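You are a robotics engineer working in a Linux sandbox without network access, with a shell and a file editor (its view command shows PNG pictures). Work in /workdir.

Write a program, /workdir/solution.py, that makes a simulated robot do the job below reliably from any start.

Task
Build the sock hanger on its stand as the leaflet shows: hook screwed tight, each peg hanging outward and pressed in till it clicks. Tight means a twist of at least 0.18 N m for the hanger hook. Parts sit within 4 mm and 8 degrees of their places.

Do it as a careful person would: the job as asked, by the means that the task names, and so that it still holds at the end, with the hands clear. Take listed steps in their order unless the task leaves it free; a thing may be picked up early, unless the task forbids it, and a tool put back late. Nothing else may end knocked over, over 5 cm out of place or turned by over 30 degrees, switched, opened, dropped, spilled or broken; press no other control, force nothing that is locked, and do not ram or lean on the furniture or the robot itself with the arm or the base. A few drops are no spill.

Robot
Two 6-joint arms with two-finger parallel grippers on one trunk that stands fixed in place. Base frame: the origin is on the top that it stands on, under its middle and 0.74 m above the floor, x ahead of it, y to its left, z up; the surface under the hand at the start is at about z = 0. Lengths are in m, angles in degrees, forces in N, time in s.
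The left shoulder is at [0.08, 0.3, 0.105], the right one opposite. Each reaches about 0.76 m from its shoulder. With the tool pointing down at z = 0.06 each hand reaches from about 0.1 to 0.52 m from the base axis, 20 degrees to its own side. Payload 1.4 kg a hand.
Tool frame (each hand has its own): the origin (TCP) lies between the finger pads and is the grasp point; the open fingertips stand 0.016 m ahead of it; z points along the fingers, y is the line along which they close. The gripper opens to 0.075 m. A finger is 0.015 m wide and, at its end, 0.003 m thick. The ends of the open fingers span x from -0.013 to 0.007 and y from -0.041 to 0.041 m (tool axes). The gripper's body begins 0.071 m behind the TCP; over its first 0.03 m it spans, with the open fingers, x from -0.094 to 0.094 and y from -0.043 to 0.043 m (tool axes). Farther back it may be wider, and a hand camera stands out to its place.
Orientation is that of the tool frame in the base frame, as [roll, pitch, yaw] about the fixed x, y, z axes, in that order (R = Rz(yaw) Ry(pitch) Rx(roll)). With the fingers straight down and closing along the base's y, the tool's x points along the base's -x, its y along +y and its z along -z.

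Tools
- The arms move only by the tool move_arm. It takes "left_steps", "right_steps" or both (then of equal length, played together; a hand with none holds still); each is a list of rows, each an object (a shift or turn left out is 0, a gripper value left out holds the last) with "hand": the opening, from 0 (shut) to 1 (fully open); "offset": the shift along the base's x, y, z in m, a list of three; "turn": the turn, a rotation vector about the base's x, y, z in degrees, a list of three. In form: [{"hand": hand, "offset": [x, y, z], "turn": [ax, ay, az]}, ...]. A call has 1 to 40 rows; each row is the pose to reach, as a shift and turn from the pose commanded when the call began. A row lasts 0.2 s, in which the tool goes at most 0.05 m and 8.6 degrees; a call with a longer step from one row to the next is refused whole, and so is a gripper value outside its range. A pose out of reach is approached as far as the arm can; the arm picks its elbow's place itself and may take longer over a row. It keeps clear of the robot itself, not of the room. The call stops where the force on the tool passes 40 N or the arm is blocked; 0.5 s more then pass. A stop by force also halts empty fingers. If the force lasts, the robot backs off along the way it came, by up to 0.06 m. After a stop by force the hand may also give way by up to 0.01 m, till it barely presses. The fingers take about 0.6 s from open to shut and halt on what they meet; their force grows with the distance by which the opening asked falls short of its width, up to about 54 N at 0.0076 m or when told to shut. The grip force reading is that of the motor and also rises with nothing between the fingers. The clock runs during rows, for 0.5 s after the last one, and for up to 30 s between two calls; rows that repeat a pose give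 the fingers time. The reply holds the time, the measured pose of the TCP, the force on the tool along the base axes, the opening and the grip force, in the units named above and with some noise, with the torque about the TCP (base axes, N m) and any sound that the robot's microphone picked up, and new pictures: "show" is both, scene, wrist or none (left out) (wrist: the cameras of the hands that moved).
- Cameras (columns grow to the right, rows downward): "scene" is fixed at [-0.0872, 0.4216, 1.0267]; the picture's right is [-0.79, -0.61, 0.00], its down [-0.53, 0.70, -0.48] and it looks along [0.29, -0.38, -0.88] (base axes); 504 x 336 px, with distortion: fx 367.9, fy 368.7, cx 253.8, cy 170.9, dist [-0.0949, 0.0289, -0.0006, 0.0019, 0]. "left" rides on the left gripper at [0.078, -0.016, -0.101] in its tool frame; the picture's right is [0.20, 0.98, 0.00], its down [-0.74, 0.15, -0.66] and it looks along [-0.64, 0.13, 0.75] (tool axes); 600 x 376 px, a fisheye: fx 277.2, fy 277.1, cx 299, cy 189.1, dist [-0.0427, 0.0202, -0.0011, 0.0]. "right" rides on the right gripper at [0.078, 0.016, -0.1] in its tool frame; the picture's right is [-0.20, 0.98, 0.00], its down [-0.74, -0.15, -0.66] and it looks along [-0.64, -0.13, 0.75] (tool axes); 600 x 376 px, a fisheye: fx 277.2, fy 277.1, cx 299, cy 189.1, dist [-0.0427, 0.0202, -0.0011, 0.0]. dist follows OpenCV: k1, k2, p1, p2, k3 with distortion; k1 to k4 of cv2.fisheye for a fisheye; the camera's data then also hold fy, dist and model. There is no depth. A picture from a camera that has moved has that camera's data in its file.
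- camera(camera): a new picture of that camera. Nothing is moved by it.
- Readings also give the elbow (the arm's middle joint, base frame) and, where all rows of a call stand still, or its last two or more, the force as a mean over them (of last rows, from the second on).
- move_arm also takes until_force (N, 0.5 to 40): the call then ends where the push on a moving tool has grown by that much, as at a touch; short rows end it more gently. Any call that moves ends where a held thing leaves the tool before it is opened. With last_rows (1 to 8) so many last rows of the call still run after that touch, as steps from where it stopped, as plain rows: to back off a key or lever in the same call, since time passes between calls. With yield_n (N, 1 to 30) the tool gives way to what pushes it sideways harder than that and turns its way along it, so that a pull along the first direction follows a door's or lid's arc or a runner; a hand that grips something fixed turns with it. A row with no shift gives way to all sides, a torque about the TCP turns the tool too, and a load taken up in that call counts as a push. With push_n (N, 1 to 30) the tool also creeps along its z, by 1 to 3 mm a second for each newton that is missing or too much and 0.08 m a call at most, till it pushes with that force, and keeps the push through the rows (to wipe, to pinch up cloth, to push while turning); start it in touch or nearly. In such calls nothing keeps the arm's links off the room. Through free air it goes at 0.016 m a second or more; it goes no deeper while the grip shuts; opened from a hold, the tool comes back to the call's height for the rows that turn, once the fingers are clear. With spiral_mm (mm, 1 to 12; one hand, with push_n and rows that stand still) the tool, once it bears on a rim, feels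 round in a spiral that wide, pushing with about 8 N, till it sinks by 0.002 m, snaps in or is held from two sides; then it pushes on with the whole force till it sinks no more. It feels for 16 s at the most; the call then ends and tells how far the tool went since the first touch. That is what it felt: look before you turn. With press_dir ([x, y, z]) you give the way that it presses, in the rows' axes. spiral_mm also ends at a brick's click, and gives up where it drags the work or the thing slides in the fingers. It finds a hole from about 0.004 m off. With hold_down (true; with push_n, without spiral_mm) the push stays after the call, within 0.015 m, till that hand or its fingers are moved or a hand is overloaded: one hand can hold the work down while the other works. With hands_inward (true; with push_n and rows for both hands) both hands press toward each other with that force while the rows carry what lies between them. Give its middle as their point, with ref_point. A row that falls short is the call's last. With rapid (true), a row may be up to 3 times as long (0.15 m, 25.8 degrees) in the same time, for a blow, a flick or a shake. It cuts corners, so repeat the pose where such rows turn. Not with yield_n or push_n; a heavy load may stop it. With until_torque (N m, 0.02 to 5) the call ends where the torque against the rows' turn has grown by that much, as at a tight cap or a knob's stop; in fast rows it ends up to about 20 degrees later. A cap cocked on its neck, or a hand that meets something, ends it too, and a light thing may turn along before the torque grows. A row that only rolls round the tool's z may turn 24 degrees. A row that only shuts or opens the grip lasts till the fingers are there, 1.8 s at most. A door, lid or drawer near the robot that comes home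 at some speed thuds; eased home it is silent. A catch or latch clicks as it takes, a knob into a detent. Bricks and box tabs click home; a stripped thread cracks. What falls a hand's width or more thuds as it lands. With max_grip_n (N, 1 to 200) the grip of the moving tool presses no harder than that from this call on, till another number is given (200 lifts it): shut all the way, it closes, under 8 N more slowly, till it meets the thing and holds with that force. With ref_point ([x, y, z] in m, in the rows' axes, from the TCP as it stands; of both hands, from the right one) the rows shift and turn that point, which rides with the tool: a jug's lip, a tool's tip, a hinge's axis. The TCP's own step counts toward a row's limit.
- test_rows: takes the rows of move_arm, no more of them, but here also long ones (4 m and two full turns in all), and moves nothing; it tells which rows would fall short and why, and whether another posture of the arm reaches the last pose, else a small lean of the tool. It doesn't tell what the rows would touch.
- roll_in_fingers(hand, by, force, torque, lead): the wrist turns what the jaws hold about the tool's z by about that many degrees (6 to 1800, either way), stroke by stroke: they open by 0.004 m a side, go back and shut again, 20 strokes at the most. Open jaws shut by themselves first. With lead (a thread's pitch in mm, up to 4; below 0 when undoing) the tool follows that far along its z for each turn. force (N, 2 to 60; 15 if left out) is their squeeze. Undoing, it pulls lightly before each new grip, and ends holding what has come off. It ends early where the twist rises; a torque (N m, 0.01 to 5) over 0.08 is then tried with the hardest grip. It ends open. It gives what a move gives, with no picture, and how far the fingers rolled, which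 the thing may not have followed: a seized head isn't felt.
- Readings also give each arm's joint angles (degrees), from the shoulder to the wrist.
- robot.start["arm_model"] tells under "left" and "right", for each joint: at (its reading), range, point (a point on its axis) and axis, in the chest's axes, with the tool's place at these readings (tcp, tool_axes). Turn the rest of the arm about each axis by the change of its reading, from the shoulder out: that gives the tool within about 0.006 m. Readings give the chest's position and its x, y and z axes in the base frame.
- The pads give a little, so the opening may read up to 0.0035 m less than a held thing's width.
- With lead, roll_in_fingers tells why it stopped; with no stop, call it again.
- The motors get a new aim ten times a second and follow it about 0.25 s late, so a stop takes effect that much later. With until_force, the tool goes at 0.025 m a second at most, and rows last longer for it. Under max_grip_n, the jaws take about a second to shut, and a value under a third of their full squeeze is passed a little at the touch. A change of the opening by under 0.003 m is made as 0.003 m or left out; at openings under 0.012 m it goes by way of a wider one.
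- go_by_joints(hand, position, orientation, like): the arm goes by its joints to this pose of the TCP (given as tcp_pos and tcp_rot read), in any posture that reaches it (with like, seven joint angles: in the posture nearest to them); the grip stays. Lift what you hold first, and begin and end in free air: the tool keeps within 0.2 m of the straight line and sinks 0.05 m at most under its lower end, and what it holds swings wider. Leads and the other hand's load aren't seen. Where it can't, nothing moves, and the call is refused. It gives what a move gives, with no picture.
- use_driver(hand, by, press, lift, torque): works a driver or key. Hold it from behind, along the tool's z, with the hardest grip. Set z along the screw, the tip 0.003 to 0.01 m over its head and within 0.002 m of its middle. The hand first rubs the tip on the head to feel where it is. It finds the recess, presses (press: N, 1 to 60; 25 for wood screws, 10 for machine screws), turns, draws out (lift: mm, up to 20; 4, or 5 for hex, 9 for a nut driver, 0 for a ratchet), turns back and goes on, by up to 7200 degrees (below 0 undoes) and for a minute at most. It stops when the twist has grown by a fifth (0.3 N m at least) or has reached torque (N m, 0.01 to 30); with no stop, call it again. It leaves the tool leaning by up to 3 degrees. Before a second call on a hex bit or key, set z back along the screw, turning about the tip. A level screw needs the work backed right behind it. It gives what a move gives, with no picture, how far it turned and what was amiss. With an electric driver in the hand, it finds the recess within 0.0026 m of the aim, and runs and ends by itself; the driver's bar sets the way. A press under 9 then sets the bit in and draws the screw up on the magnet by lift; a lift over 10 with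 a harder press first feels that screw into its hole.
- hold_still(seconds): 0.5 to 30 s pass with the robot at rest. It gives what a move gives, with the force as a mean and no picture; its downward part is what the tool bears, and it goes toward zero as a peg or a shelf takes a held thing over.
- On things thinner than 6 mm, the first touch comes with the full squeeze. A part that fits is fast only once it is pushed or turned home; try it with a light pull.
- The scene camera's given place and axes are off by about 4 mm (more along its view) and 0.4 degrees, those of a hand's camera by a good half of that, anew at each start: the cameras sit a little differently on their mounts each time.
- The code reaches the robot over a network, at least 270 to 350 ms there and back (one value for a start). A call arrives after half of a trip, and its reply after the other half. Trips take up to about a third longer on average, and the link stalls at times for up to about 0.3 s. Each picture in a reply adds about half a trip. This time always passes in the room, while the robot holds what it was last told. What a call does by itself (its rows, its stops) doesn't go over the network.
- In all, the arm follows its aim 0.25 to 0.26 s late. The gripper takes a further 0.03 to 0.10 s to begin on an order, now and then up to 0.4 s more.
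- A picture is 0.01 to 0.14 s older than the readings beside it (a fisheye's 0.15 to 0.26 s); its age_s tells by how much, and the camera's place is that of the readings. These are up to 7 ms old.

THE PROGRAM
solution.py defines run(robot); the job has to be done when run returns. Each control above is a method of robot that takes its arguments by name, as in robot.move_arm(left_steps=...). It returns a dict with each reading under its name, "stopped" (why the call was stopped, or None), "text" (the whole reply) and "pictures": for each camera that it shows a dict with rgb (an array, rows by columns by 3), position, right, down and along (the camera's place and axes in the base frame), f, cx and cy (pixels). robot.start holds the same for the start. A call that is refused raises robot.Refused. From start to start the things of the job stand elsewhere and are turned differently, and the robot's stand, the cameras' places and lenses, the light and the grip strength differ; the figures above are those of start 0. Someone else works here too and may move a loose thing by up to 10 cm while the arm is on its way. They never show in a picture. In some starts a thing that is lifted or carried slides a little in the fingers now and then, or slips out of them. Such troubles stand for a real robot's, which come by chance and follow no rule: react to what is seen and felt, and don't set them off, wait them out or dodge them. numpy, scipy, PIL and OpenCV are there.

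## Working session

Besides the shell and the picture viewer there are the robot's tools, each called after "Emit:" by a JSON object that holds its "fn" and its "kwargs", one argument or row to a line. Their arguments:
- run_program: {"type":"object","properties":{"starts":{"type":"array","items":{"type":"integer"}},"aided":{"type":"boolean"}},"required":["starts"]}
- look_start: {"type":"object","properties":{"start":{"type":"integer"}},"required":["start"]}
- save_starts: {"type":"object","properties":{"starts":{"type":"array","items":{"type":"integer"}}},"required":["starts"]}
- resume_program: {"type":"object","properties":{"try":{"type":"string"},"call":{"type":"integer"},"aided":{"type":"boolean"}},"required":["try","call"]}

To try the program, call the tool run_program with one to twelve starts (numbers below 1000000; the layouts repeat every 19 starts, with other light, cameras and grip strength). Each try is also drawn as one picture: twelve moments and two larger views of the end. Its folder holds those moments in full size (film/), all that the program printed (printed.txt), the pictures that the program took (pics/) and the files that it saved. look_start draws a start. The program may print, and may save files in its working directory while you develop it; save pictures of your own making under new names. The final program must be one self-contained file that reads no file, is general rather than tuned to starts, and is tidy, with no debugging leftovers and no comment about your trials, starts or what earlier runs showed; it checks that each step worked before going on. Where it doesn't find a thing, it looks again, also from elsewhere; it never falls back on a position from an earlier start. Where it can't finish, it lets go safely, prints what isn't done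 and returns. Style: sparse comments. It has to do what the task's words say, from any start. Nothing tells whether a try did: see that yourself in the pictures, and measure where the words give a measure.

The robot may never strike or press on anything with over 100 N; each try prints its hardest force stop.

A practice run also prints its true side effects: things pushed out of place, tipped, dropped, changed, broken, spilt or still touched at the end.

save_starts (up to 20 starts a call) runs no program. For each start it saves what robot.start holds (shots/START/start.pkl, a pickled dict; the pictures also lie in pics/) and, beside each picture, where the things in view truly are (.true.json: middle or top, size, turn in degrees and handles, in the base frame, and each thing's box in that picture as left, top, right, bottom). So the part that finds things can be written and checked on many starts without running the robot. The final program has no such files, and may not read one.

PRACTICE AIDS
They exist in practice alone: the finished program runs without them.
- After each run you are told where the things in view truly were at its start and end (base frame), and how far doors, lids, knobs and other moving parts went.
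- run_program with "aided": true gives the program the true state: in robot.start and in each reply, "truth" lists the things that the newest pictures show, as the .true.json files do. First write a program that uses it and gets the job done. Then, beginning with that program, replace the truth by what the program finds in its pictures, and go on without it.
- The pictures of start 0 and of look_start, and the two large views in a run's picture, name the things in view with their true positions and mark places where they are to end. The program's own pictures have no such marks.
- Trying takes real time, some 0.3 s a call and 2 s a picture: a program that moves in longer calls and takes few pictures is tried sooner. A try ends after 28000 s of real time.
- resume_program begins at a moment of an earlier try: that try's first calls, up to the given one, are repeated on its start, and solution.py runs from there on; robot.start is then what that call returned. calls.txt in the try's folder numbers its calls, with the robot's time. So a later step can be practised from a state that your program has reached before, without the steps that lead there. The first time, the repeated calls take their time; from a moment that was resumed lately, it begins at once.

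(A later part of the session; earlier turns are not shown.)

View /workdir/v/a.png

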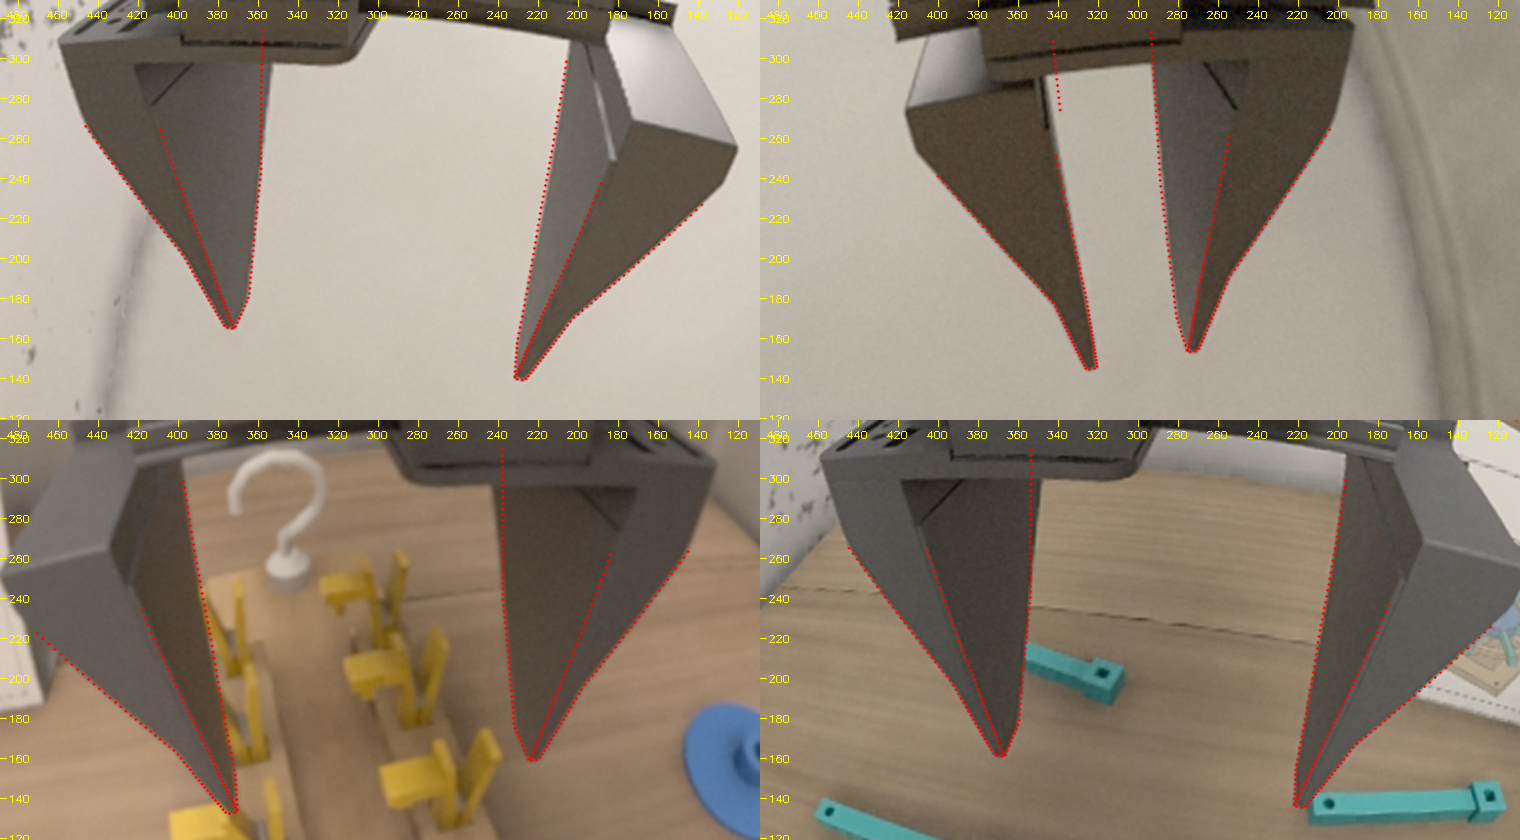

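```bash
cd /workdir && ls && wc -l src/* *.py
```

```text
ba.py
ba0.pkl
ba1.pkl
ba2.pkl
ba2.py
err0.pkl
geo.py
kin.py
models.py
mont.py
pick.py
pics
runs
shots
solution.py
src
start0
t1.py
t2.py
t3.py
t4.py
t5.py
t6.py
t7.py
v
zoom.py
   81 src/a_geom.py
  106 src/b_shape.py
  153 src/c_view.py
  132 src/d_fit.py
   38 ba.py
   58 ba2.py
   40 geo.py
   35 kin.py
   71 models.py
   16 mont.py
   11 pick.py
   39 solution.py
   16 t1.py
   25 t2.py
   20 t3.py
   29 t4.py
    8 t5.py
   23 t6.py
   55 t7.py
   30 zoom.py
  986 total
```

```bash
cd /workdir && cat src/a_geom.py src/b_shape.py src/c_view.py src/d_fit.py
```

```text
import math

import cv2
import numpy as np
from scipy.optimize import linear_sum_assignment
from scipy.spatial import ConvexHull
from scipy.spatial.transform import Rotation

MM = 0.001
DEG = math.pi / 180
UP = np.array([0.0, 0.0, 1.0])
HANDS = ("left", "right")
norm = np.linalg.norm
inv = np.linalg.inv


# ---------------------------------------------------------------- poses

def rot(v):
    return cv2.Rodrigues(np.array(v, float))[0]


def rotvec(R):
    return Rotation.from_matrix(R[:3, :3]).as_rotvec()


def pose(p=(0, 0, 0), R=None):
    T = np.eye(4)
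    T[:3, 3] = p
    if R is not None:
        T[:3, :3] = R
    return T


def flat(x, y, z, yaw=0.0):
    return pose((x, y, z), rot((0, 0, yaw)))


def shift(x, y, z):
    return pose((x, y, z))


def apply(T, P):
    return np.asarray(P) @ T[:3, :3].T + T[:3, 3]


def nudge(T, d):
    return T @ pose(d[:3], rot(d[3:]))


def between(A, B):
    D = inv(A) @ B
    return np.r_[D[:3, 3], rotvec(D)]


def blend(A, B, s):
    R = rot(s * rotvec(B[:3, :3] @ A[:3, :3].T)) @ A[:3, :3]
    return pose(A[:3, 3] + s * (B[:3, 3] - A[:3, 3]), R)


def yaw_of(T):
    return math.atan2(T[1, 0], T[0, 0])


def tilt_of(T):
    return math.acos(min(1.0, max(-1.0, T[2, 2])))


def wrap(a, period=2 * math.pi):
    return (a + period / 2) % period - period / 2


def square_up(R):
    u, _, vt = np.linalg.svd(np.array(R, float))
    return u @ vt


def aim(heading, tilt=0.0):
    """Tool axes with the camera behind the fingers along the heading, and the fingers leaning ahead."""
    return rot((0, 0, heading)) @ rot((0, -tilt, 0)) @ np.diag([-1.0, 1.0, -1.0])


# ---------------------------------------------------------------- shapes

def circle(r, n=24, at=(0, 0), phase=0.0):
    a = phase + np.arange(n) * 2 * math.pi / n
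    return np.c_[at[0] + r * np.cos(a), at[1] + r * np.sin(a)]


def rect(x0, x1, y0, y1):
    return np.array([[x0, y0], [x1, y0], [x1, y1], [x0, y1]], float)


def square(half, x=0.0):
    return rect(x - half, x + half, -half, half)


class Shape:
    """Edge samples (for fitting) and convex solids (for hiding) of a part. Built in mm, kept in m."""

    def __init__(self, colour, step=2.0):
        self.colour, self.step = colour, step
        self.rows, self.solids, self.corners = [], [], []

    def edge(self, a, b, n1, n2, smooth=False, T=None, count=None):
        a, b, n1, n2 = (np.array(v, float) for v in (a, b, n1, n2))
        if T is not None:
            a, b, n1, n2 = apply(T, a), apply(T, b), T[:3, :3] @ n1, T[:3, :3] @ n2
        length = norm(b - a)
        count = count or max(1, int(round(length, 1) / self.step + 0.317))
        for s in (np.arange(count) + 0.5) / count:
            self.rows.append(np.r_[(a + s * (b - a)) * MM, (b - a) / length, n1, n2, smooth])

    def prism(self, poly, z0, z1, smooth=False, T=None, edges="tbs", solid=True, hole=False):
        poly = np.array(poly, float)
        d = np.roll(poly, -1, 0) - poly
        out = np.c_[d[:, 1], -d[:, 0], np.zeros(len(d))] / norm(d, axis=1)[:, None]
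        side = -out if hole else out
        for i, (a, b) in enumerate(zip(poly, np.roll(poly, -1, 0))):
            if "t" in edges:
                self.edge((*a, z1), (*b, z1), UP, side[i], T=T)
            if "b" in edges:
                self.edge((*a, z0), (*b, z0), -UP, side[i], T=T)
            if "s" in edges:
                self.edge((*a, z0), (*a, z1), side[i - 1], side[i], smooth, T)
        if solid and not hole:
            A = np.vstack([out, UP, -UP])
            b = np.r_[(out[:, :2] * poly).sum(1), z1, -z0]
            V = np.vstack([np.c_[poly, np.full(len(poly), z)] for z in (z0, z1)])
            if T is not None:
                A = A @ T[:3, :3].T
                b, V = b + A @ T[:3, 3], apply(T, V)
            self.solids.append((A, b * MM))
            self.corners.append(V * MM)

    def loft(self, sections, edges=True):
        """Joins outlines with the same number of corners, each listed round the same way."""
        sections = np.array(sections, float)
        for k, (lo, hi) in enumerate(zip(sections, sections[1:])):
            V = np.vstack([lo, hi])
            planes = np.unique(ConvexHull(V).equations.round(6), axis=0)
            self.solids.append((planes[:, :3], -planes[:, 3] * MM))
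            self.corners.append(V * MM)
            side = np.cross(np.roll(hi, -1, 0) - lo, np.roll(lo, -1, 0) - hi)
            centres = (lo + hi + np.roll(lo + hi, -1, 0)) / 4
            side *= (np.sign(((centres - V.mean(0)) * side).sum(1)) / norm(side, axis=1))[:, None]
            end = (lo.mean(0) - hi.mean(0)) / norm(lo.mean(0) - hi.mean(0))
            for i in range(len(lo) if edges else 0):
                self.edge(lo[i], hi[i], side[i - 1], side[i])
                if k == 0:
                    self.edge(lo[i - 1], lo[i], side[i - 1], end)

    def cylinder(self, r, z0, z1, n=20, at=(0, 0), **kw):
        self.prism(circle(r, n, at), z0, z1, smooth=True, **kw)

    def done(self):
        M = np.array(self.rows)
        self.P, self.along, self.N1, self.N2 = (M[:, i:i + 3].copy() for i in (0, 3, 6, 9))
        self.smooth = M[:, 12] > 0
        self.A = np.vstack([s[0] for s in self.solids])
        self.b = np.concatenate([s[1] for s in self.solids])
        self.first = np.cumsum([0] + [len(s[1]) for s in self.solids[:-1]])
        V = np.vstack(self.corners)
        self.middle = (V.min(0) + V.max(0)) / 2
        self.radius = norm(V - self.middle, axis=1).max()
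        return self

    def hides(self, eye, P, grow=-0.00015):
        """Which of the points lie behind this shape, seen from the eye (all in its own frame)."""
        D = P - eye
        s = np.clip((D @ (self.middle - eye)) / (D * D).sum(1), 0, 1)
        near = norm(eye + s[:, None] * D - self.middle, axis=1) < self.radius + max(grow, 0)
        hidden = np.zeros(len(P), bool)
        if near.any():
            den = (D[near] @ self.A.T).astype(np.float32)
            den[np.abs(den) < 1e-9] = 1e-9
            t = (self.b + grow - self.A @ eye).astype(np.float32) / den
            enter = np.maximum.reduceat(np.where(den < 0, t, 0), self.first, axis=1)
            leave = np.minimum.reduceat(np.where(den > 0, t, 1), self.first, axis=1)
            hidden[near] = (np.maximum(enter, 0) < np.minimum(leave, 1)).any(1)
        return hidden

    def facing(self, eye):
        V = eye - self.P
        f1, f2 = (V * self.N1).sum(1) > 0, (V * self.N2).sum(1) > 0
        return np.where(self.smooth, f1 != f2, f1 | f2), f1 != f2


# ---------------------------------------------------------------- pictures

class View:
    """One picture with its lens; T is where its camera is read to be."""

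    def __init__(self, pic):
        self.rgb = np.ascontiguousarray(pic["rgb"])
        self.T = pose(pic["position"], square_up(np.array([pic["right"], pic["down"], pic["along"]]).T))
        self.f = np.array([pic["f"], pic.get("fy", pic["f"])], float)
        self.c = np.array([pic["cx"], pic["cy"]], float)
        self.k = np.r_[np.array(pic.get("dist", []), float), np.zeros(5)][:5]
        self.fisheye = pic.get("model") == "fisheye"
        self.h, self.w = self.rgb.shape[:2]
        self.soft = cv2.GaussianBlur(self.rgb.astype(np.float32), (0, 0), 0.7)
        self.free = np.zeros((self.h, self.w), np.uint8)
        self.free[2:-2, 2:-2] = 1
        if self.fisheye:
            v, u = np.mgrid[:self.h, :self.w]
            self.free[np.hypot(u - self.c[0], v - self.c[1]) > 0.48 * self.w] = 0
        self.cache = {}

    def project(self, X):
        k = self.k
        if self.fisheye:
            r = np.hypot(X[..., 0], X[..., 1]) + 1e-12
            th = np.minimum(np.arctan2(r, X[..., 2]), 1.6)
            t2 = th * th
            g = th * (1 + t2 * (k[0] + t2 * (k[1] + t2 * (k[2] + t2 * k[3])))) / r
            return X[..., :2] * g[..., None] * self.f + self.c
        z = np.maximum(X[..., 2], 1e-3)
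        a, b = np.clip(X[..., 0] / z, -1.5, 1.5), np.clip(X[..., 1] / z, -1.5, 1.5)
        r2 = a * a + b * b
        g = 1 + r2 * (k[0] + r2 * (k[1] + r2 * k[4]))
        x = a * g + 2 * k[2] * a * b + k[3] * (r2 + 2 * a * a)
        y = b * g + k[2] * (r2 + 2 * b * b) + 2 * k[3] * a * b
        return np.stack([x, y], -1) * self.f + self.c

    def rays(self, uv):
        m = (np.atleast_2d(np.array(uv, float)) - self.c) / self.f
        k = self.k
        if self.fisheye:
            rd = norm(m, axis=1) + 1e-12
            th = rd.copy()
            for _ in range(8):
                t2 = th * th
                th = rd / (1 + t2 * (k[0] + t2 * (k[1] + t2 * (k[2] + t2 * k[3]))))
            return np.c_[m * (np.sin(th) / rd)[:, None], np.cos(th)]
        x = m.copy()
        for _ in range(12):
            x += m - (self.project(np.c_[x, np.ones(len(x))]) - self.c) / self.f
        x = np.c_[x, np.ones(len(x))]
        return x / norm(x, axis=1)[:, None]

    def on_level(self, C, uv, z):
        d = self.rays(uv) @ C[:3, :3].T
        return C[:3, 3] + d * ((z - C[2, 3]) / np.minimum(d[:, 2], -0.05))[:, None]

    def sample(self, image, uv):
        m = np.ascontiguousarray(uv, np.float32)
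        shape = m.shape[:-1]
        m = m.reshape(-1, 2)
        n = len(m)
        if n == 0:
            return np.zeros(shape + image.shape[2:], np.float32)
        m = np.vstack([m, np.zeros((-n % 512, 2), np.float32)]).reshape(-1, 512, 2)
        out = cv2.remap(image, m, None, cv2.INTER_LINEAR, borderMode=cv2.BORDER_REPLICATE)
        return out.reshape((-1,) + image.shape[2:])[:n].reshape(shape + image.shape[2:])

    def is_free(self, uv):
        u = np.clip(np.rint(uv[..., 0]), 0, self.w - 1).astype(int)
        v = np.clip(np.rint(uv[..., 1]), 0, self.h - 1).astype(int)
        return self.free[v, u] > 0

    def colour(self, name):
        """How much each pixel has the named colour, from 0 to 1."""
        if name not in self.cache:
            r, g, b = np.log(self.soft + 6).transpose(2, 0, 1)
            if name == "teal":
                m = np.minimum((g - r - 0.10) / 0.3, (g - b + 0.24) / 0.1)
            elif name == "blue":
                m = np.minimum((b - r - 0.15) / 0.3, (b - g - 0.14) / 0.1)
            elif name == "yellow":
                m = np.minimum((g - b - 0.62) / 0.35, (r - g + 0.05) / 0.1)
            else:
                m = np.ones_like(r)
            self.cache[name] = np.clip(m, 0, 1).astype(np.float32)
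        return self.cache[name]

    def edge_distance(self, colour):
        """Distance to the nearest edge pixel, for each of eight edge directions, stacked in rows."""
        if "edges" not in self.cache:
            I = 20 * np.sqrt(cv2.GaussianBlur(self.soft, (0, 0), 0.6) + 25)
            gx, gy = cv2.Sobel(I, cv2.CV_32F, 1, 0), cv2.Sobel(I, cv2.CV_32F, 0, 1)
            best = np.argmax(gx * gx + gy * gy, axis=2)[..., None]
            gx, gy = (np.take_along_axis(g, best, 2)[..., 0] for g in (gx, gy))
            on = cv2.Canny(gx.astype(np.int16), gy.astype(np.int16), 13, 22, L2gradient=True) > 0
            self.cache["edges"] = on, np.arctan2(gy, gx)
        if ("distance", colour) not in self.cache:
            on, angle = self.cache["edges"]
            on = on & (self.free > 0)
            if colour:
                on = on & (cv2.dilate(self.colour(colour), np.ones((3, 3))) > 0.5)
            maps = []
            for k in range(8):
                like = on & (np.abs(wrap(angle - k * math.pi / 8, math.pi)) < 20 * DEG)
                maps.append(np.minimum(cv2.distanceTransform((~like).astype(np.uint8), cv2.DIST_L2, 3), 40))
            self.cache["distance", colour] = np.vstack(maps)
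        return self.cache["distance", colour]

    def edge_peaks(self, uv, normal, reach, colour):
        """For each point the strongest edges along its normal: offsets (px) and strengths (0 to 1)."""
        s = np.arange(-reach - 1.5, reach + 1.6, 0.5)
        line = uv[:, None] + s[None, :, None] * normal[:, None]
        tangent = np.c_[-normal[:, 1], normal[:, 0]][:, None]
        rows = [self.sample(self.soft, line + t * tangent) for t in (-1.2, 0, 1.2)]
        I = sum(rows) / 3
        level = (I[:, 2:] + I[:, :-2]).mean(2) / 2 + 25
        across = norm(I[:, 2:] - I[:, :-2], axis=2)
        sideways = norm(rows[2] - rows[0], axis=2)[:, 1:-1] / 2.4
        size = across / np.sqrt(level * 100)
        mid, lo, hi = across[:, 1:-1], across[:, :-2], across[:, 2:]
        peak = (mid >= lo) & (mid > hi) & (mid > 1.3 * sideways[:, 1:-1]) & self.is_free(line[:, 2:-2])
        strength = np.clip((size[:, 1:-1] - 0.022) / 0.10, 0, 1) ** 0.7 * peak
        if colour:
            own = self.sample(self.colour(colour), line)
            own = np.pad(own, ((0, 0), (2, 2)), mode="edge")
            strength = strength * np.maximum(own[:, :-8], own[:, 8:])
        offset = s[2:-2] + 0.25 * (lo - hi) / np.minimum(lo - 2 * mid + hi, -1e-6)
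        best = np.argsort(-strength, axis=1)[:, :4]
        return np.take_along_axis(offset, best, 1), np.take_along_axis(strength, best, 1)


def visible(view, shape, T, others=()):
    """Edge samples of a shape at T (camera frame) that show: indices, pixels, image normals, outline flags."""
    Ti = inv(T)
    ok, outline = shape.facing(Ti[:3, 3])
    i = np.flatnonzero(ok)
    X = apply(T, shape.P[i])
    keep = view.is_free(view.project(X)) & (X[:, 2] > 0.005)
    i, X = i[keep], X[keep]
    keep = ~shape.hides(Ti[:3, 3], shape.P[i])
    for other, To in others:
        Oi = inv(To)
        keep[keep] = ~other.hides(Oi[:3, 3], apply(Oi, X[keep]), 0.0 if other is not shape else -0.00015)
    i, X = i[keep], X[keep]
    uv = view.project(X)
    t = view.project(X + 1e-4 * shape.along[i] @ T[:3, :3].T) - uv
    length = norm(t, axis=1) + 1e-12
    keep = length > 0.25e-4 * view.f[0] / norm(X, axis=1)
    normal = np.c_[-t[:, 1], t[:, 0]] / length[:, None]
    return i[keep], uv[keep], normal[keep], outline[i[keep]]


# ---------------------------------------------------------------- fitting shapes to pictures

RANDOM = np.random.default_rng(1)


class Body:
    """Shapes that move as one. T is in the base frame, or in the camera's if held; sigma is its doubt in own axes."""

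    def __init__(self, shapes, T, sigma=None, held=False, pivot=(0, 0, 0), weight=1.0):
        self.shapes = [(shapes, np.eye(4))] if isinstance(shapes, Shape) else list(shapes)
        self.T, self.held, self.weight = T.copy(), held, weight
        self.prior, self.pivot = T.copy(), pivot if np.ndim(pivot) == 2 else pose(pivot)
        self.sigma = None if sigma is None else np.array(sigma, float) * [MM, MM, MM, DEG, DEG, DEG]
        self.score, self.seen = 0.0, 0

    def moved(self, d):
        return nudge(self.T @ self.pivot, d) @ inv(self.pivot)

    def off(self):
        return between(self.prior @ self.pivot, self.T @ self.pivot)

    def placed(self, eye):
        T = self.T if self.held else inv(eye.T) @ self.T
        return [(s, T @ L) for s, L in self.shapes]


def edge_points(view, eye, bodies, blockers=()):
    """For each body its visible samples: points and directions (own frame), pixels, normals, colour."""
    placed = [b.placed(eye) for b in list(bodies) + list(blockers)]
    everything = [p for group in placed for p in group]
    out = []
    for body, group in zip(bodies, placed):
        parts = []
        for (shape, L), here in zip(body.shapes, group):
            i, uv, normal, _ = visible(view, shape, here[1], [p for p in everything if p is not here])
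            if len(i):
                parts.append((apply(L, shape.P[i]), shape.along[i] @ L[:3, :3].T, uv, normal, shape.colour))
        out.append(parts)
    return out


def batch_poses(D):
    T = np.tile(np.eye(4), (len(D), 1, 1))
    T[:, :3, :3], T[:, :3, 3] = Rotation.from_rotvec(D[:, 3:]).as_matrix(), D[:, :3]
    return T


def search(view, eye, bodies, free, blockers=(), count=300, rounds=9, blur=6.0, most=260):
    """Moves one body, or the eye, within its doubt to where the shapes' edges lie on the picture's."""
    spread = np.diag(free.sigma)
    score = 0.0
    for k in range(rounds):
        if k % 3 == 0:
            use = [b for b in bodies if b is free or (free is eye and not b.held)]
            rest = [b for b in bodies if b not in use] + list(blockers)
            found = [(b, p) for b, parts in zip(use, edge_points(view, eye, use, rest)) for p in parts]
            total = sum(len(p[0]) for _, p in found)
            if total < 8:
                return 0.0
            stride = 1 + total // most
            found = [(b, p[0][::stride], p[1][::stride], p[4]) for b, p in found]
        D = RANDOM.standard_normal((count * (3 if k == 0 else 1), 6)) @ spread.T
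        D[0] = 0
        trial = free.T @ free.pivot @ batch_poses(D) @ inv(free.pivot)
        width = blur * (1.3 / blur) ** (k / (rounds - 1))
        gain, n = 0.0, 0
        for body, P, along, colour in found:
            M = inv(trial) @ body.T if free is eye else trial if body.held else inv(eye.T) @ trial
            Rt = M[:, :3, :3].transpose(0, 2, 1).astype(np.float32)
            X = P.astype(np.float32) @ Rt + M[:, None, :3, 3].astype(np.float32)
            uv = view.project(X)
            t = view.project(X + 1e-3 * along.astype(np.float32) @ Rt) - uv
            layer = np.rint(np.arctan2(t[..., 0], -t[..., 1]) * 8 / math.pi).astype(int) % 8
            u = np.clip(np.rint(uv[..., 0]), 0, view.w - 1).astype(int)
            v = np.clip(np.rint(uv[..., 1]), 0, view.h - 1).astype(int)
            d = view.edge_distance(colour)[layer * view.h + v, u]
            gain = gain + body.weight * np.where(view.free[v, u] > 0, 1 / (1 + (d / width) ** 2), 0.35).sum(1)
            n += body.weight * len(P)
        gain = gain / n
        value = gain - 0.003 * (((free.off() + D) / free.sigma) ** 2).sum(1)
        best = np.argsort(-value)[:max(8, count // 20)]
        free.T, score = trial[best[0]], gain[best[0]]
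        E = D[best] - D[best[0]]
        spread = np.linalg.cholesky(0.55 * E.T @ E / len(E) + 0.2 * spread @ spread.T + 1e-14 * np.eye(6))
    return score


def refine(view, eye, bodies, blockers=(), reaches=(5, 3, 2)):
    """Least squares on the edges, for the eye and for every body that has a doubt. Sets score, seen and cov."""
    free = [b for b in [eye] + list(bodies) if b.sigma is not None]
    slot = {id(b): slice(6 * k, 6 * k + 6) for k, b in enumerate(free)}
    stiff = np.concatenate([1 / b.sigma ** 2 for b in free]) if free else np.zeros(0)
    for reach in reaches:
        groups = []
        for body, parts in zip(bodies, edge_points(view, eye, bodies, blockers)):
            body.score, body.seen = 0.0, sum(len(p[0]) for p in parts)
            if parts:
                peaks = [view.edge_peaks(p[2], p[3], reach, p[4]) for p in parts]
                groups.append([body] + [np.vstack([p[j] for p in parts]) for j in (0, 2, 3)]
                              + [np.vstack([p[j] for p in peaks]) for j in (0, 1)])
        for width in np.geomspace(0.7 * reach, max(0.7, 0.25 * reach), 4):
            H = np.diag(stiff)
            g = -stiff * np.concatenate([b.off() for b in free]) if free else stiff
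            for body, P, uv0, normal, offset, strength in groups:
                M = body.T if body.held else inv(eye.T) @ body.T
                X = apply(M, P)
                uv = view.project(X)
                r = offset - ((uv - uv0) * normal).sum(1)[:, None]
                w = strength / (1 + (r / width) ** 2) ** 2
                pick = np.argmax(w, axis=1)[:, None]
                r, w, s = (np.take_along_axis(a, pick, 1)[:, 0] for a in (r, w, strength))
                body.score = float(np.mean(np.minimum(1, 2.5 * s) / (1 + (r / 0.9) ** 4)))
                slope = np.stack([((view.project(X + e) - uv) * normal).sum(1) for e in 1e-6 * np.eye(3)], 1) / 1e-6
                J = np.zeros((len(X), len(stiff)))
                for b, F, sign in ((body, M @ body.pivot, 1), (eye, eye.pivot, -1)):
                    if b.sigma is not None and not (b is eye and body.held):
                        local = slope @ F[:3, :3]
                        J[:, slot[id(b)]] = sign * np.c_[local, np.cross(apply(inv(F), X), local)]
                w = w * body.weight
                H, g = H + J.T @ (J * w[:, None]), g + J.T @ (w * r)
            if free:
                step = np.linalg.solve(H, g)
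                for b in free:
                    b.T = b.moved(step[slot[id(b)]])
    if free:
        cov = inv(H)
        for b in free:
            b.cov = cov[slot[id(b)], slot[id(b)]]
    seen = sum(b.seen for b in bodies)
    return sum(b.score * b.seen for b in bodies) / max(seen, 1)
```

```bash
cd /workdir && cat models.py kin.py t4.py t7.py
```

```text
# parametric models for offline measuring
for f in ['a_geom','b_shape','c_view','d_fit']: exec(open(f'/workdir/src/{f}.py').read())
import json
def loadv(path):
    p=json.load(open(path[:-4]+'.json')); p['rgb']=cv2.imread(path)[:,:,::-1].copy(); v=View(p); v.name=path; return v
XZ=pose((0,0,0),np.array([[1,0,0],[0,0,-1],[0,1,0.]]))  # polygon in x-z, extruded along -y
def m_arm(p):
    s=Shape('teal',2.0)
    s.prism(rect(p['x0'],p['L']-p['hx0'],-p['w'],p['w']),0,p['h'])
    s.prism(rect(p['L']-p['hx0'],p['L']+p['hx1'],-p['hw'],p['hw']),p['hb'],p['hh'])
    s.prism(square(p['sq'],p['L']),0,p['hh'],edges='t',hole=True)
    s.prism(circle(p['r'],10),0,p['h'],edges='t',hole=True)
    return s.done()
ARM=dict(x0=-6.,L=92.,hx0=9.,hx1=9.,w=6.,h=12.,hw=9.,hh=15.,hb=0.,sq=3.7,r=2.7)
def m_hub(p):
    s=Shape('blue',2.0)
    s.prism(square(p['f']),0,p['z0'],edges='bs')
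    s.cylinder(p['R'],p['z0'],p['z1'],64)
    s.cylinder(p['rb'],p['z1'],p['zb'],40)
    s.cylinder(p['rs'],p['zb'],p['zs'],16)
    s.cylinder(p['rt'],p['zs'],p['zt'],12,edges='ts')
    for k in range(8):
        s.prism([[p['a0'],-p['b0']],[p['a1'],-p['b1']],[p['a1'],p['b1']],[p['a0'],p['b0']]],p['z1'],p['z2'],T=flat(0,0,0,(k+.5)*45*DEG))
        s.cylinder(p['pr'],p['z1'],p['pz'],10,at=(p['pR'],0),T=flat(0,0,0,k*45*DEG),edges='ts')
    return s.done()
HUB=dict(f=13.,z0=14.,z1=20.,R=44.,rb=20.,zb=32.,rs=6.,zs=49.,rt=4.,zt=62.,a0=24.,b0=3.7,a1=41.,b1=9.6,z2=30.,pr=2.,pR=29.,pz=27.)
def m_cover(p):
    s=Shape('blue',2.0)
    s.cylinder(p['R'],0,p['t'],64); s.cylinder(p['rb'],p['t'],p['h'],32); s.prism(circle(p['r'],20),0,p['h'],edges='t',hole=True)
    return s.done()
COVER=dict(R=43.5,t=3.,rb=13.,h=18.5,r=6.8)
def m_stand(p):
    s=Shape(None,3.0)
    s.prism(square(p['B']),0,p['bt'])
    s.prism(square(p['P']),p['bt'],p['pz'])
    s.prism(square(p['S']),0,p['pz'],edges='t',hole=True)
    n=int(p['n']); O=circle(p['Ro'],n,phase=p['ph']*DEG); I=circle(p['Ri'],n,phase=p['ph']*DEG)
    s.prism(O,p['r0'],p['r1'],smooth=True,solid=False); s.prism(I,p['r0'],p['r1'],edges='tb',hole=True)
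    for i in range(n): s.prism([I[i-1],O[i-1],O[i],I[i]],p['r0'],p['r1'],edges='')
    for k in range(4):
        T=flat(0,0,0,k*90*DEG)
        s.prism(rect(p['P'],p['Ri']+2,-p['sw'],p['sw']),p['s0'],p['s1'],T=T)
    return s.done()
STAND=dict(B=60.,bt=10.,P=26.,pz=72.,S=13.5,Ro=92.,Ri=78.,r0=68.,r1=78.,sw=8.,s0=60.,s1=68.,n=32,ph=0.)
def m_peg(p):
    # origin: on the pin's axis, at the underside of the block; x outward
    s=Shape('yellow',1.5); w=p['w']
    s.prism([[p['bx0'],0],[p['ix']+p['sl']*0,0],[p['ix']-p['sl']*p['bh'],p['bh']],[p['bx0'],p['bh']]],-p['bw'],p['bw'],T=XZ)
    s.prism(square(p['pw']),-p['pl'],0)
    xi=lambda z:p['ix']-p['sl']*z
    for sg in (1,-1):
        f=lambda x:x if sg==1 else 2*p['cx']-x
        Q=np.array([[f(xi(p['zk'])),p['zk']],[f(xi(p['zk'])+p['tk']),p['zk']],[f(xi(p['zt'])+p['tt']),p['zt']+p['dz']],[f(xi(p['zt'])),p['zt']]])
        if sg<0: Q=Q[::-1]
        s.prism(Q,-w,w,T=XZ)
    s.prism([[p['cx']-p['fw'],p['zb']],[p['cx']+p['fw'],p['zb']],[2*p['cx']-xi(p['zk']),p['zk']],[xi(p['zk']),p['zk']]],-w,w,T=XZ)
    return s.done()
PEG=dict(w=6.,bw=6.,bx0=-7.,ix=13.,sl=0.17,bh=7.,pw=3.,pl=10.,cx=21.5,zk=-20.,tk=4.,zt=16.,tt=3.,dz=0.3,fw=4.5,zb=-52.)
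def overlay(view,objs,C):
    out=[]; Ts=[(s,inv(C)@T) for s,T in objs]
    for k,(s,T) in enumerate(Ts):
        i,uv,n,o=visible(view,s,T,Ts[:k]+Ts[k+1:]); out.append(uv)
    return np.vstack(out)
def camtool(h):
    s=1 if h=='left' else -1
    return pose((0.078,-0.016*s,-0.1005),square_up(np.array([[.20*s,.98,0],[-.74,.15*s,-.66],[-.64,.13*s,.75]]).T))
def static_mask(h):
    m=np.zeros((376,600),np.uint8)
    Ps=[[(372,162),(378,162),(430,235),(465,305),(420,376),(150,376),(118,255),(190,185),(224,136),(232,138),(210,312),(305,312),(310,296),(355,296),(362,190)]] if h=='left' else [[(374,134),(382,135),(415,180),(492,255),(455,376),(180,376),(134,312),(170,235),(222,160),(232,160),(243,190),(250,296),(295,298),(305,314),(398,312)]]
    cv2.fillPoly(m,[np.array(p) for p in Ps],1)
    return cv2.dilate(m,np.ones((7,7)))
import numpy as np, pickle
from scipy.spatial.transform import Rotation as Rot
from scipy.optimize import least_squares
def rv(a): return Rot.from_rotvec(a).as_matrix()
def rpy(a): return Rot.from_euler('xyz',a,degrees=True).as_matrix()
class Kin:
    def __init__(s,m,chest):
        k=[0,1,3,4,5,6]
        s.at=np.radians(np.array(m['at'])[k]); s.rng=np.radians(np.array(m['range'])[k])
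        s.pt=np.array(m['point'])[k]+chest; ax=np.array(m['axis'])[k]; s.ax=ax/np.linalg.norm(ax,axis=1)[:,None]
        s.tcp=np.array(m['tcp'])+chest
        u,_,vt=np.linalg.svd(np.array(m['tool_axes']).T); s.R0=u@vt
    def fk(s,q,full=False):
        R=np.eye(3); t=np.zeros(3); P=[];A=[]
        for i in range(6):
            p=R@s.pt[i]+t; a=R@s.ax[i]; P.append(p);A.append(a)
            Q=rv(a*(q[i]-s.at[i])); R=Q@R; t=Q@(t-p)+p
        if full: return R@s.tcp+t,R@s.R0,np.array(P),np.array(A)
        return R@s.tcp+t,R@s.R0
    def ik(s,p,R,q0=None,margin=0.0):
        q=(s.at if q0 is None else q0).copy(); lo=s.rng[:,0]+margin; hi=s.rng[:,1]-margin
        for it in range(60):
            x,Q,P,A=s.fk(q,True)
            e=np.r_[p-x,0.2*Rot.from_matrix(R@Q.T).as_rotvec()]
            if np.linalg.norm(e)<1e-5: break
            J=np.r_[np.cross(A,x-P).T,0.2*A.T]
            d=np.linalg.solve(J.T@J+1e-5*np.eye(6),J.T@e)
            d*=min(1,0.4/np.abs(d).max()); q=np.clip(q+d,lo,hi)
        return q,np.linalg.norm(e)
def get(i=0):
    d=pickle.load(open(f'/workdir/shots/{i}/start.pkl','rb'))
    return {h:Kin(d['arm_model'][h],np.array(d['chest position'])) for h in ('left','right')}
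def tool(yaw,tilt,side=0):
    # yaw: heading of the camera-to-finger direction; tilt: fingers lean forward along it
    return rv([0,0,np.radians(yaw)])@rv([0,-np.radians(tilt),0])@rv([np.radians(side),0,0])@np.diag([-1.,1,-1])
from models import *
import pickle
np.set_printoptions(suppress=True,linewidth=200,precision=2)
U=np.array([MM,MM,MM,DEG,DEG,DEG])
D=pickle.load(open('err0.pkl','rb'))
def skew(v): return np.cross(np.eye(3),v)
def feats(d,use):
    q,dq,T,e,J,P,A=d; x=T[:3,3]; R=T[:3,:3]; F={}
    F['base']=(np.block([[np.eye(3),-skew(x-P[0])],[np.zeros((3,3)),np.eye(3)]]),U*[5,5,5,1.5,1.5,1.5])
    F['joint']=(J,np.full(6,1.5*DEG))
    F['tool']=(np.block([[R,np.zeros((3,3))],[np.zeros((3,3)),R]]),U*[2,2,2,1,1,1])
    m=[(P[1]+P[2])/2,(P[2]+P[3])/2,(P[4]+P[5])/2]; ms=[1.3,1.0,1.4]
    tau=np.array([sum(w*9.8*A[j]@np.cross(c-P[j],-UP) for c,w,k in zip(m,ms,(1,2,5)) if k>=j) for j in range(6)])
    F['sag']=(J*tau,np.array([1e-9,.15,.2,.7,.7,.7])*DEG)
    F['back']=(J*np.sign(dq),np.full(6,.2*DEG))
    F['ecc']=(np.c_[J*np.sin(q),J*np.cos(q)],np.full(12,.5*DEG))
    F['link']=(np.hstack([np.r_[np.cross(np.eye(3),x-P[j]).T@np.c_[A[j],np.cross(A[j],UP if j else [1,0,0]),np.cross(A[j],np.cross(A[j],UP if j else [1,0,0]))],np.c_[A[j],np.cross(A[j],UP if j else [1,0,0]),np.cross(A[j],np.cross(A[j],UP if j else [1,0,0]))]][:,1:] for j in range(1,5)]),np.full(8,.5*DEG))
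    F['len']=(np.r_[np.array([P[2]-P[1],P[3]-P[2]]).T,np.zeros((3,2))],np.full(2,.01))
    return np.hstack([F[k][0] for k in use]),np.concatenate([F[k][1] for k in use])
for h in HANDS:
  ds=D[h] if h=='left' else D[h][:-1]
  for use in (['joint'],['joint','tool'],['base','joint','tool'],['joint','tool','sag'],['base','joint','tool','sag'],['base','joint','tool','sag','back'],['base','joint','tool','sag','ecc'],['base','joint','tool','sag','link','len'],['base','joint','tool','sag','link','len','ecc','back']):
    W=1/(U*[.5,.5,.5,.15,.15,.15]); res=[]
    def fit(ds):
        A=np.vstack([feats(d,use)[0]*W[:,None] for d in ds]); s=feats(ds[0],use)[1]; b=np.concatenate([d[3]*W for d in ds])
        return np.linalg.solve(A.T@A+np.diag(1/s**2),A.T@b)
    for i,d in enumerate(ds): res.append((d[3]-feats(d,use)[0]@fit(ds[:i]+ds[i+1:]))/U)
    print(h,use,np.sqrt(np.mean(np.square(res),0)))
    if len(use)in(2,4): t=fit(ds); print('    ',t/feats(ds[0],use)[1])
from models import *
from zoom import zoom,tile
import pickle,kin
np.set_printoptions(suppress=True,linewidth=200,precision=2)
def m_finger(p,sg):
    s=Shape(None,1.5)
    sec=lambda xa,xb,g,t,z,tb:[(xa,sg*g,z),(xa,sg*t,z),(xb,sg*tb,z),(xb,0,z)]
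    s.loft([sec(p['xa0'],p['xb0'],0,p['t0'],p['z0'],p['t0']),sec(p['xa1'],p['xb1'],p['g1'],p['t1'],p['z1'],p['t0']),sec(p['xa2'],p['xb2'],p['g2'],p['t2'],p['z2'],p['t1'])])
    return s.done()
F=dict(xa0=3.,xb0=-7.,t0=2.,z0=16.,xa1=3.,xb1=-19.,g1=0.,t1=5.5,z1=-6.,xa2=3.,xb2=-46.,g2=1.5,t2=21.,z2=-50.)
LOG=pickle.load(open('runs/004_start0/log.pkl','rb')); obs=[]
for i in (1,2,3,4,5,8,9,10,11,12):
    h,_,_,r=LOG[i]; v=View(r['pictures'][h]); obs.append((v,inv(pose(r[h+'_tcp_pos'],kin.rpy(r[h+'_tcp_rot'])))@v.T,r[h+'_grip_width'],h,0 if h=='left' else 1))
ncam=2
for k in range(1,19):
    r=pickle.load(open(f'shots/{k}/start.pkl','rb'))
    for h in HANDS:
        v=View(r['pictures'][h]); obs.append((v,inv(pose(r[h+'_tcp_pos'],kin.rpy(r[h+'_tcp_rot'])))@v.T,r[h+'_grip_width'],h,ncam)); ncam+=1
U=np.array([MM,MM,MM,DEG,DEG,DEG]); off=np.zeros((ncam,6)); keys=[k for k in F if k not in ('z2',)]
for v,M,w,h,c in obs:
    e=Body([],M,(2,2,2,.3,.3,.3)); B=[Body(m_finger(F,sg),shift(0,sg*w/2,0)) for sg in (1,-1)]
    search(v,e,B,e,blur=4,count=150); 
    if not off[c].any(): off[c]=e.off()
for reach in (5,4,4,3,3,2,2,2):
    S={sg:m_finger(F,sg) for sg in (1,-1)}; dP={}
    for k in keys:
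        for sg in S:
            for e in (.004,-.004):
                s=m_finger(dict(F,**{k:F[k]+e}),sg)
                if len(s.P)==len(S[sg].P): dP[k,sg]=(s.P-S[sg].P)/e; break
    N=6*ncam+len(keys); O=[]
    for v,M,w,h,c in obs:
        Ts=[(S[sg],inv(nudge(M,off[c]))@shift(0,sg*w/2,0)) for sg in S]
        for j,sg in enumerate(S):
            s,T=Ts[j]; i,uv,nr,ol=visible(v,s,T,[Ts[1-j]]); m=ol&(uv[:,1]<280); i,uv,nr=i[m],uv[m],nr[m]
            o,st=v.edge_peaks(uv,nr,reach,None); X=apply(T,s.P[i])
            sl=np.stack([((v.project(X+e)-uv)*nr).sum(1) for e in 1e-6*np.eye(3)],1)/1e-6; l=sl@T[:3,:3]
            O.append((np.r_[6*c+np.arange(6),6*ncam+np.arange(len(keys))],np.c_[-sl,-np.cross(X,sl),np.stack([(l*dP[k,sg][i]).sum(1) for k in keys],1)],o,st))
    stiff=np.r_[np.tile(1/(U*[1.5,1.5,1.5,.2,.2,.2])**2,ncam),np.full(len(keys),1/2.**2)]; cur=np.r_[off.ravel(),np.zeros(len(keys))]; x=np.zeros(N)
    for width in np.geomspace(.7*reach,max(.6,.25*reach),4):
        H=np.diag(stiff); g=-stiff*(cur+x); sc=[]
        for cols,J,o,st in O:
            r=o-(J@x[cols])[:,None]; w=st/(1+(r/width)**2)**2; pk=np.argmax(w,1)[:,None]; r,w=(np.take_along_axis(a,pk,1)[:,0] for a in (r,w))
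            H[np.ix_(cols,cols)]+=J.T@(J*w[:,None]); g[cols]+=J.T@(w*r); sc.append(np.mean(1/(1+(r/.5)**4)))
        x+=np.linalg.solve(H,g)
    off+=x[:6*ncam].reshape(-1,6)
    for q,k in enumerate(keys): F[k]+=x[6*ncam+q]
    print(reach,np.mean(sc),np.min(sc))
print({k:round(float(v),2) for k,v in F.items()}); print((off/U)[:2]); print((off/U).mean(0),(off/U).std(0))
print('read mount spread',np.std([between(camtool(h),M)/U for v,M,w,h,c in obs[10:]],0),np.mean([between(camtool(h),M)/U for v,M,w,h,c in obs[10:]],0))
print('true mount spread',np.std([between(camtool(h),nudge(M,off[c]))/U for v,M,w,h,c in obs[10:]],0))
ims=[]
for v,M,w,h,c in (obs[0],obs[8],obs[15],obs[30]):
    ims.append(zoom((255*(v.rgb[:,:,::-1]/255.)**.6),(110,120,490,330),2,draw=[(overlay(v,[(m_finger(F,sg),shift(0,sg*w/2,0)) for sg in (1,-1)],nudge(M,off[c])),(0,0,255))]))
tile(ims,2,'v/a.png')
```

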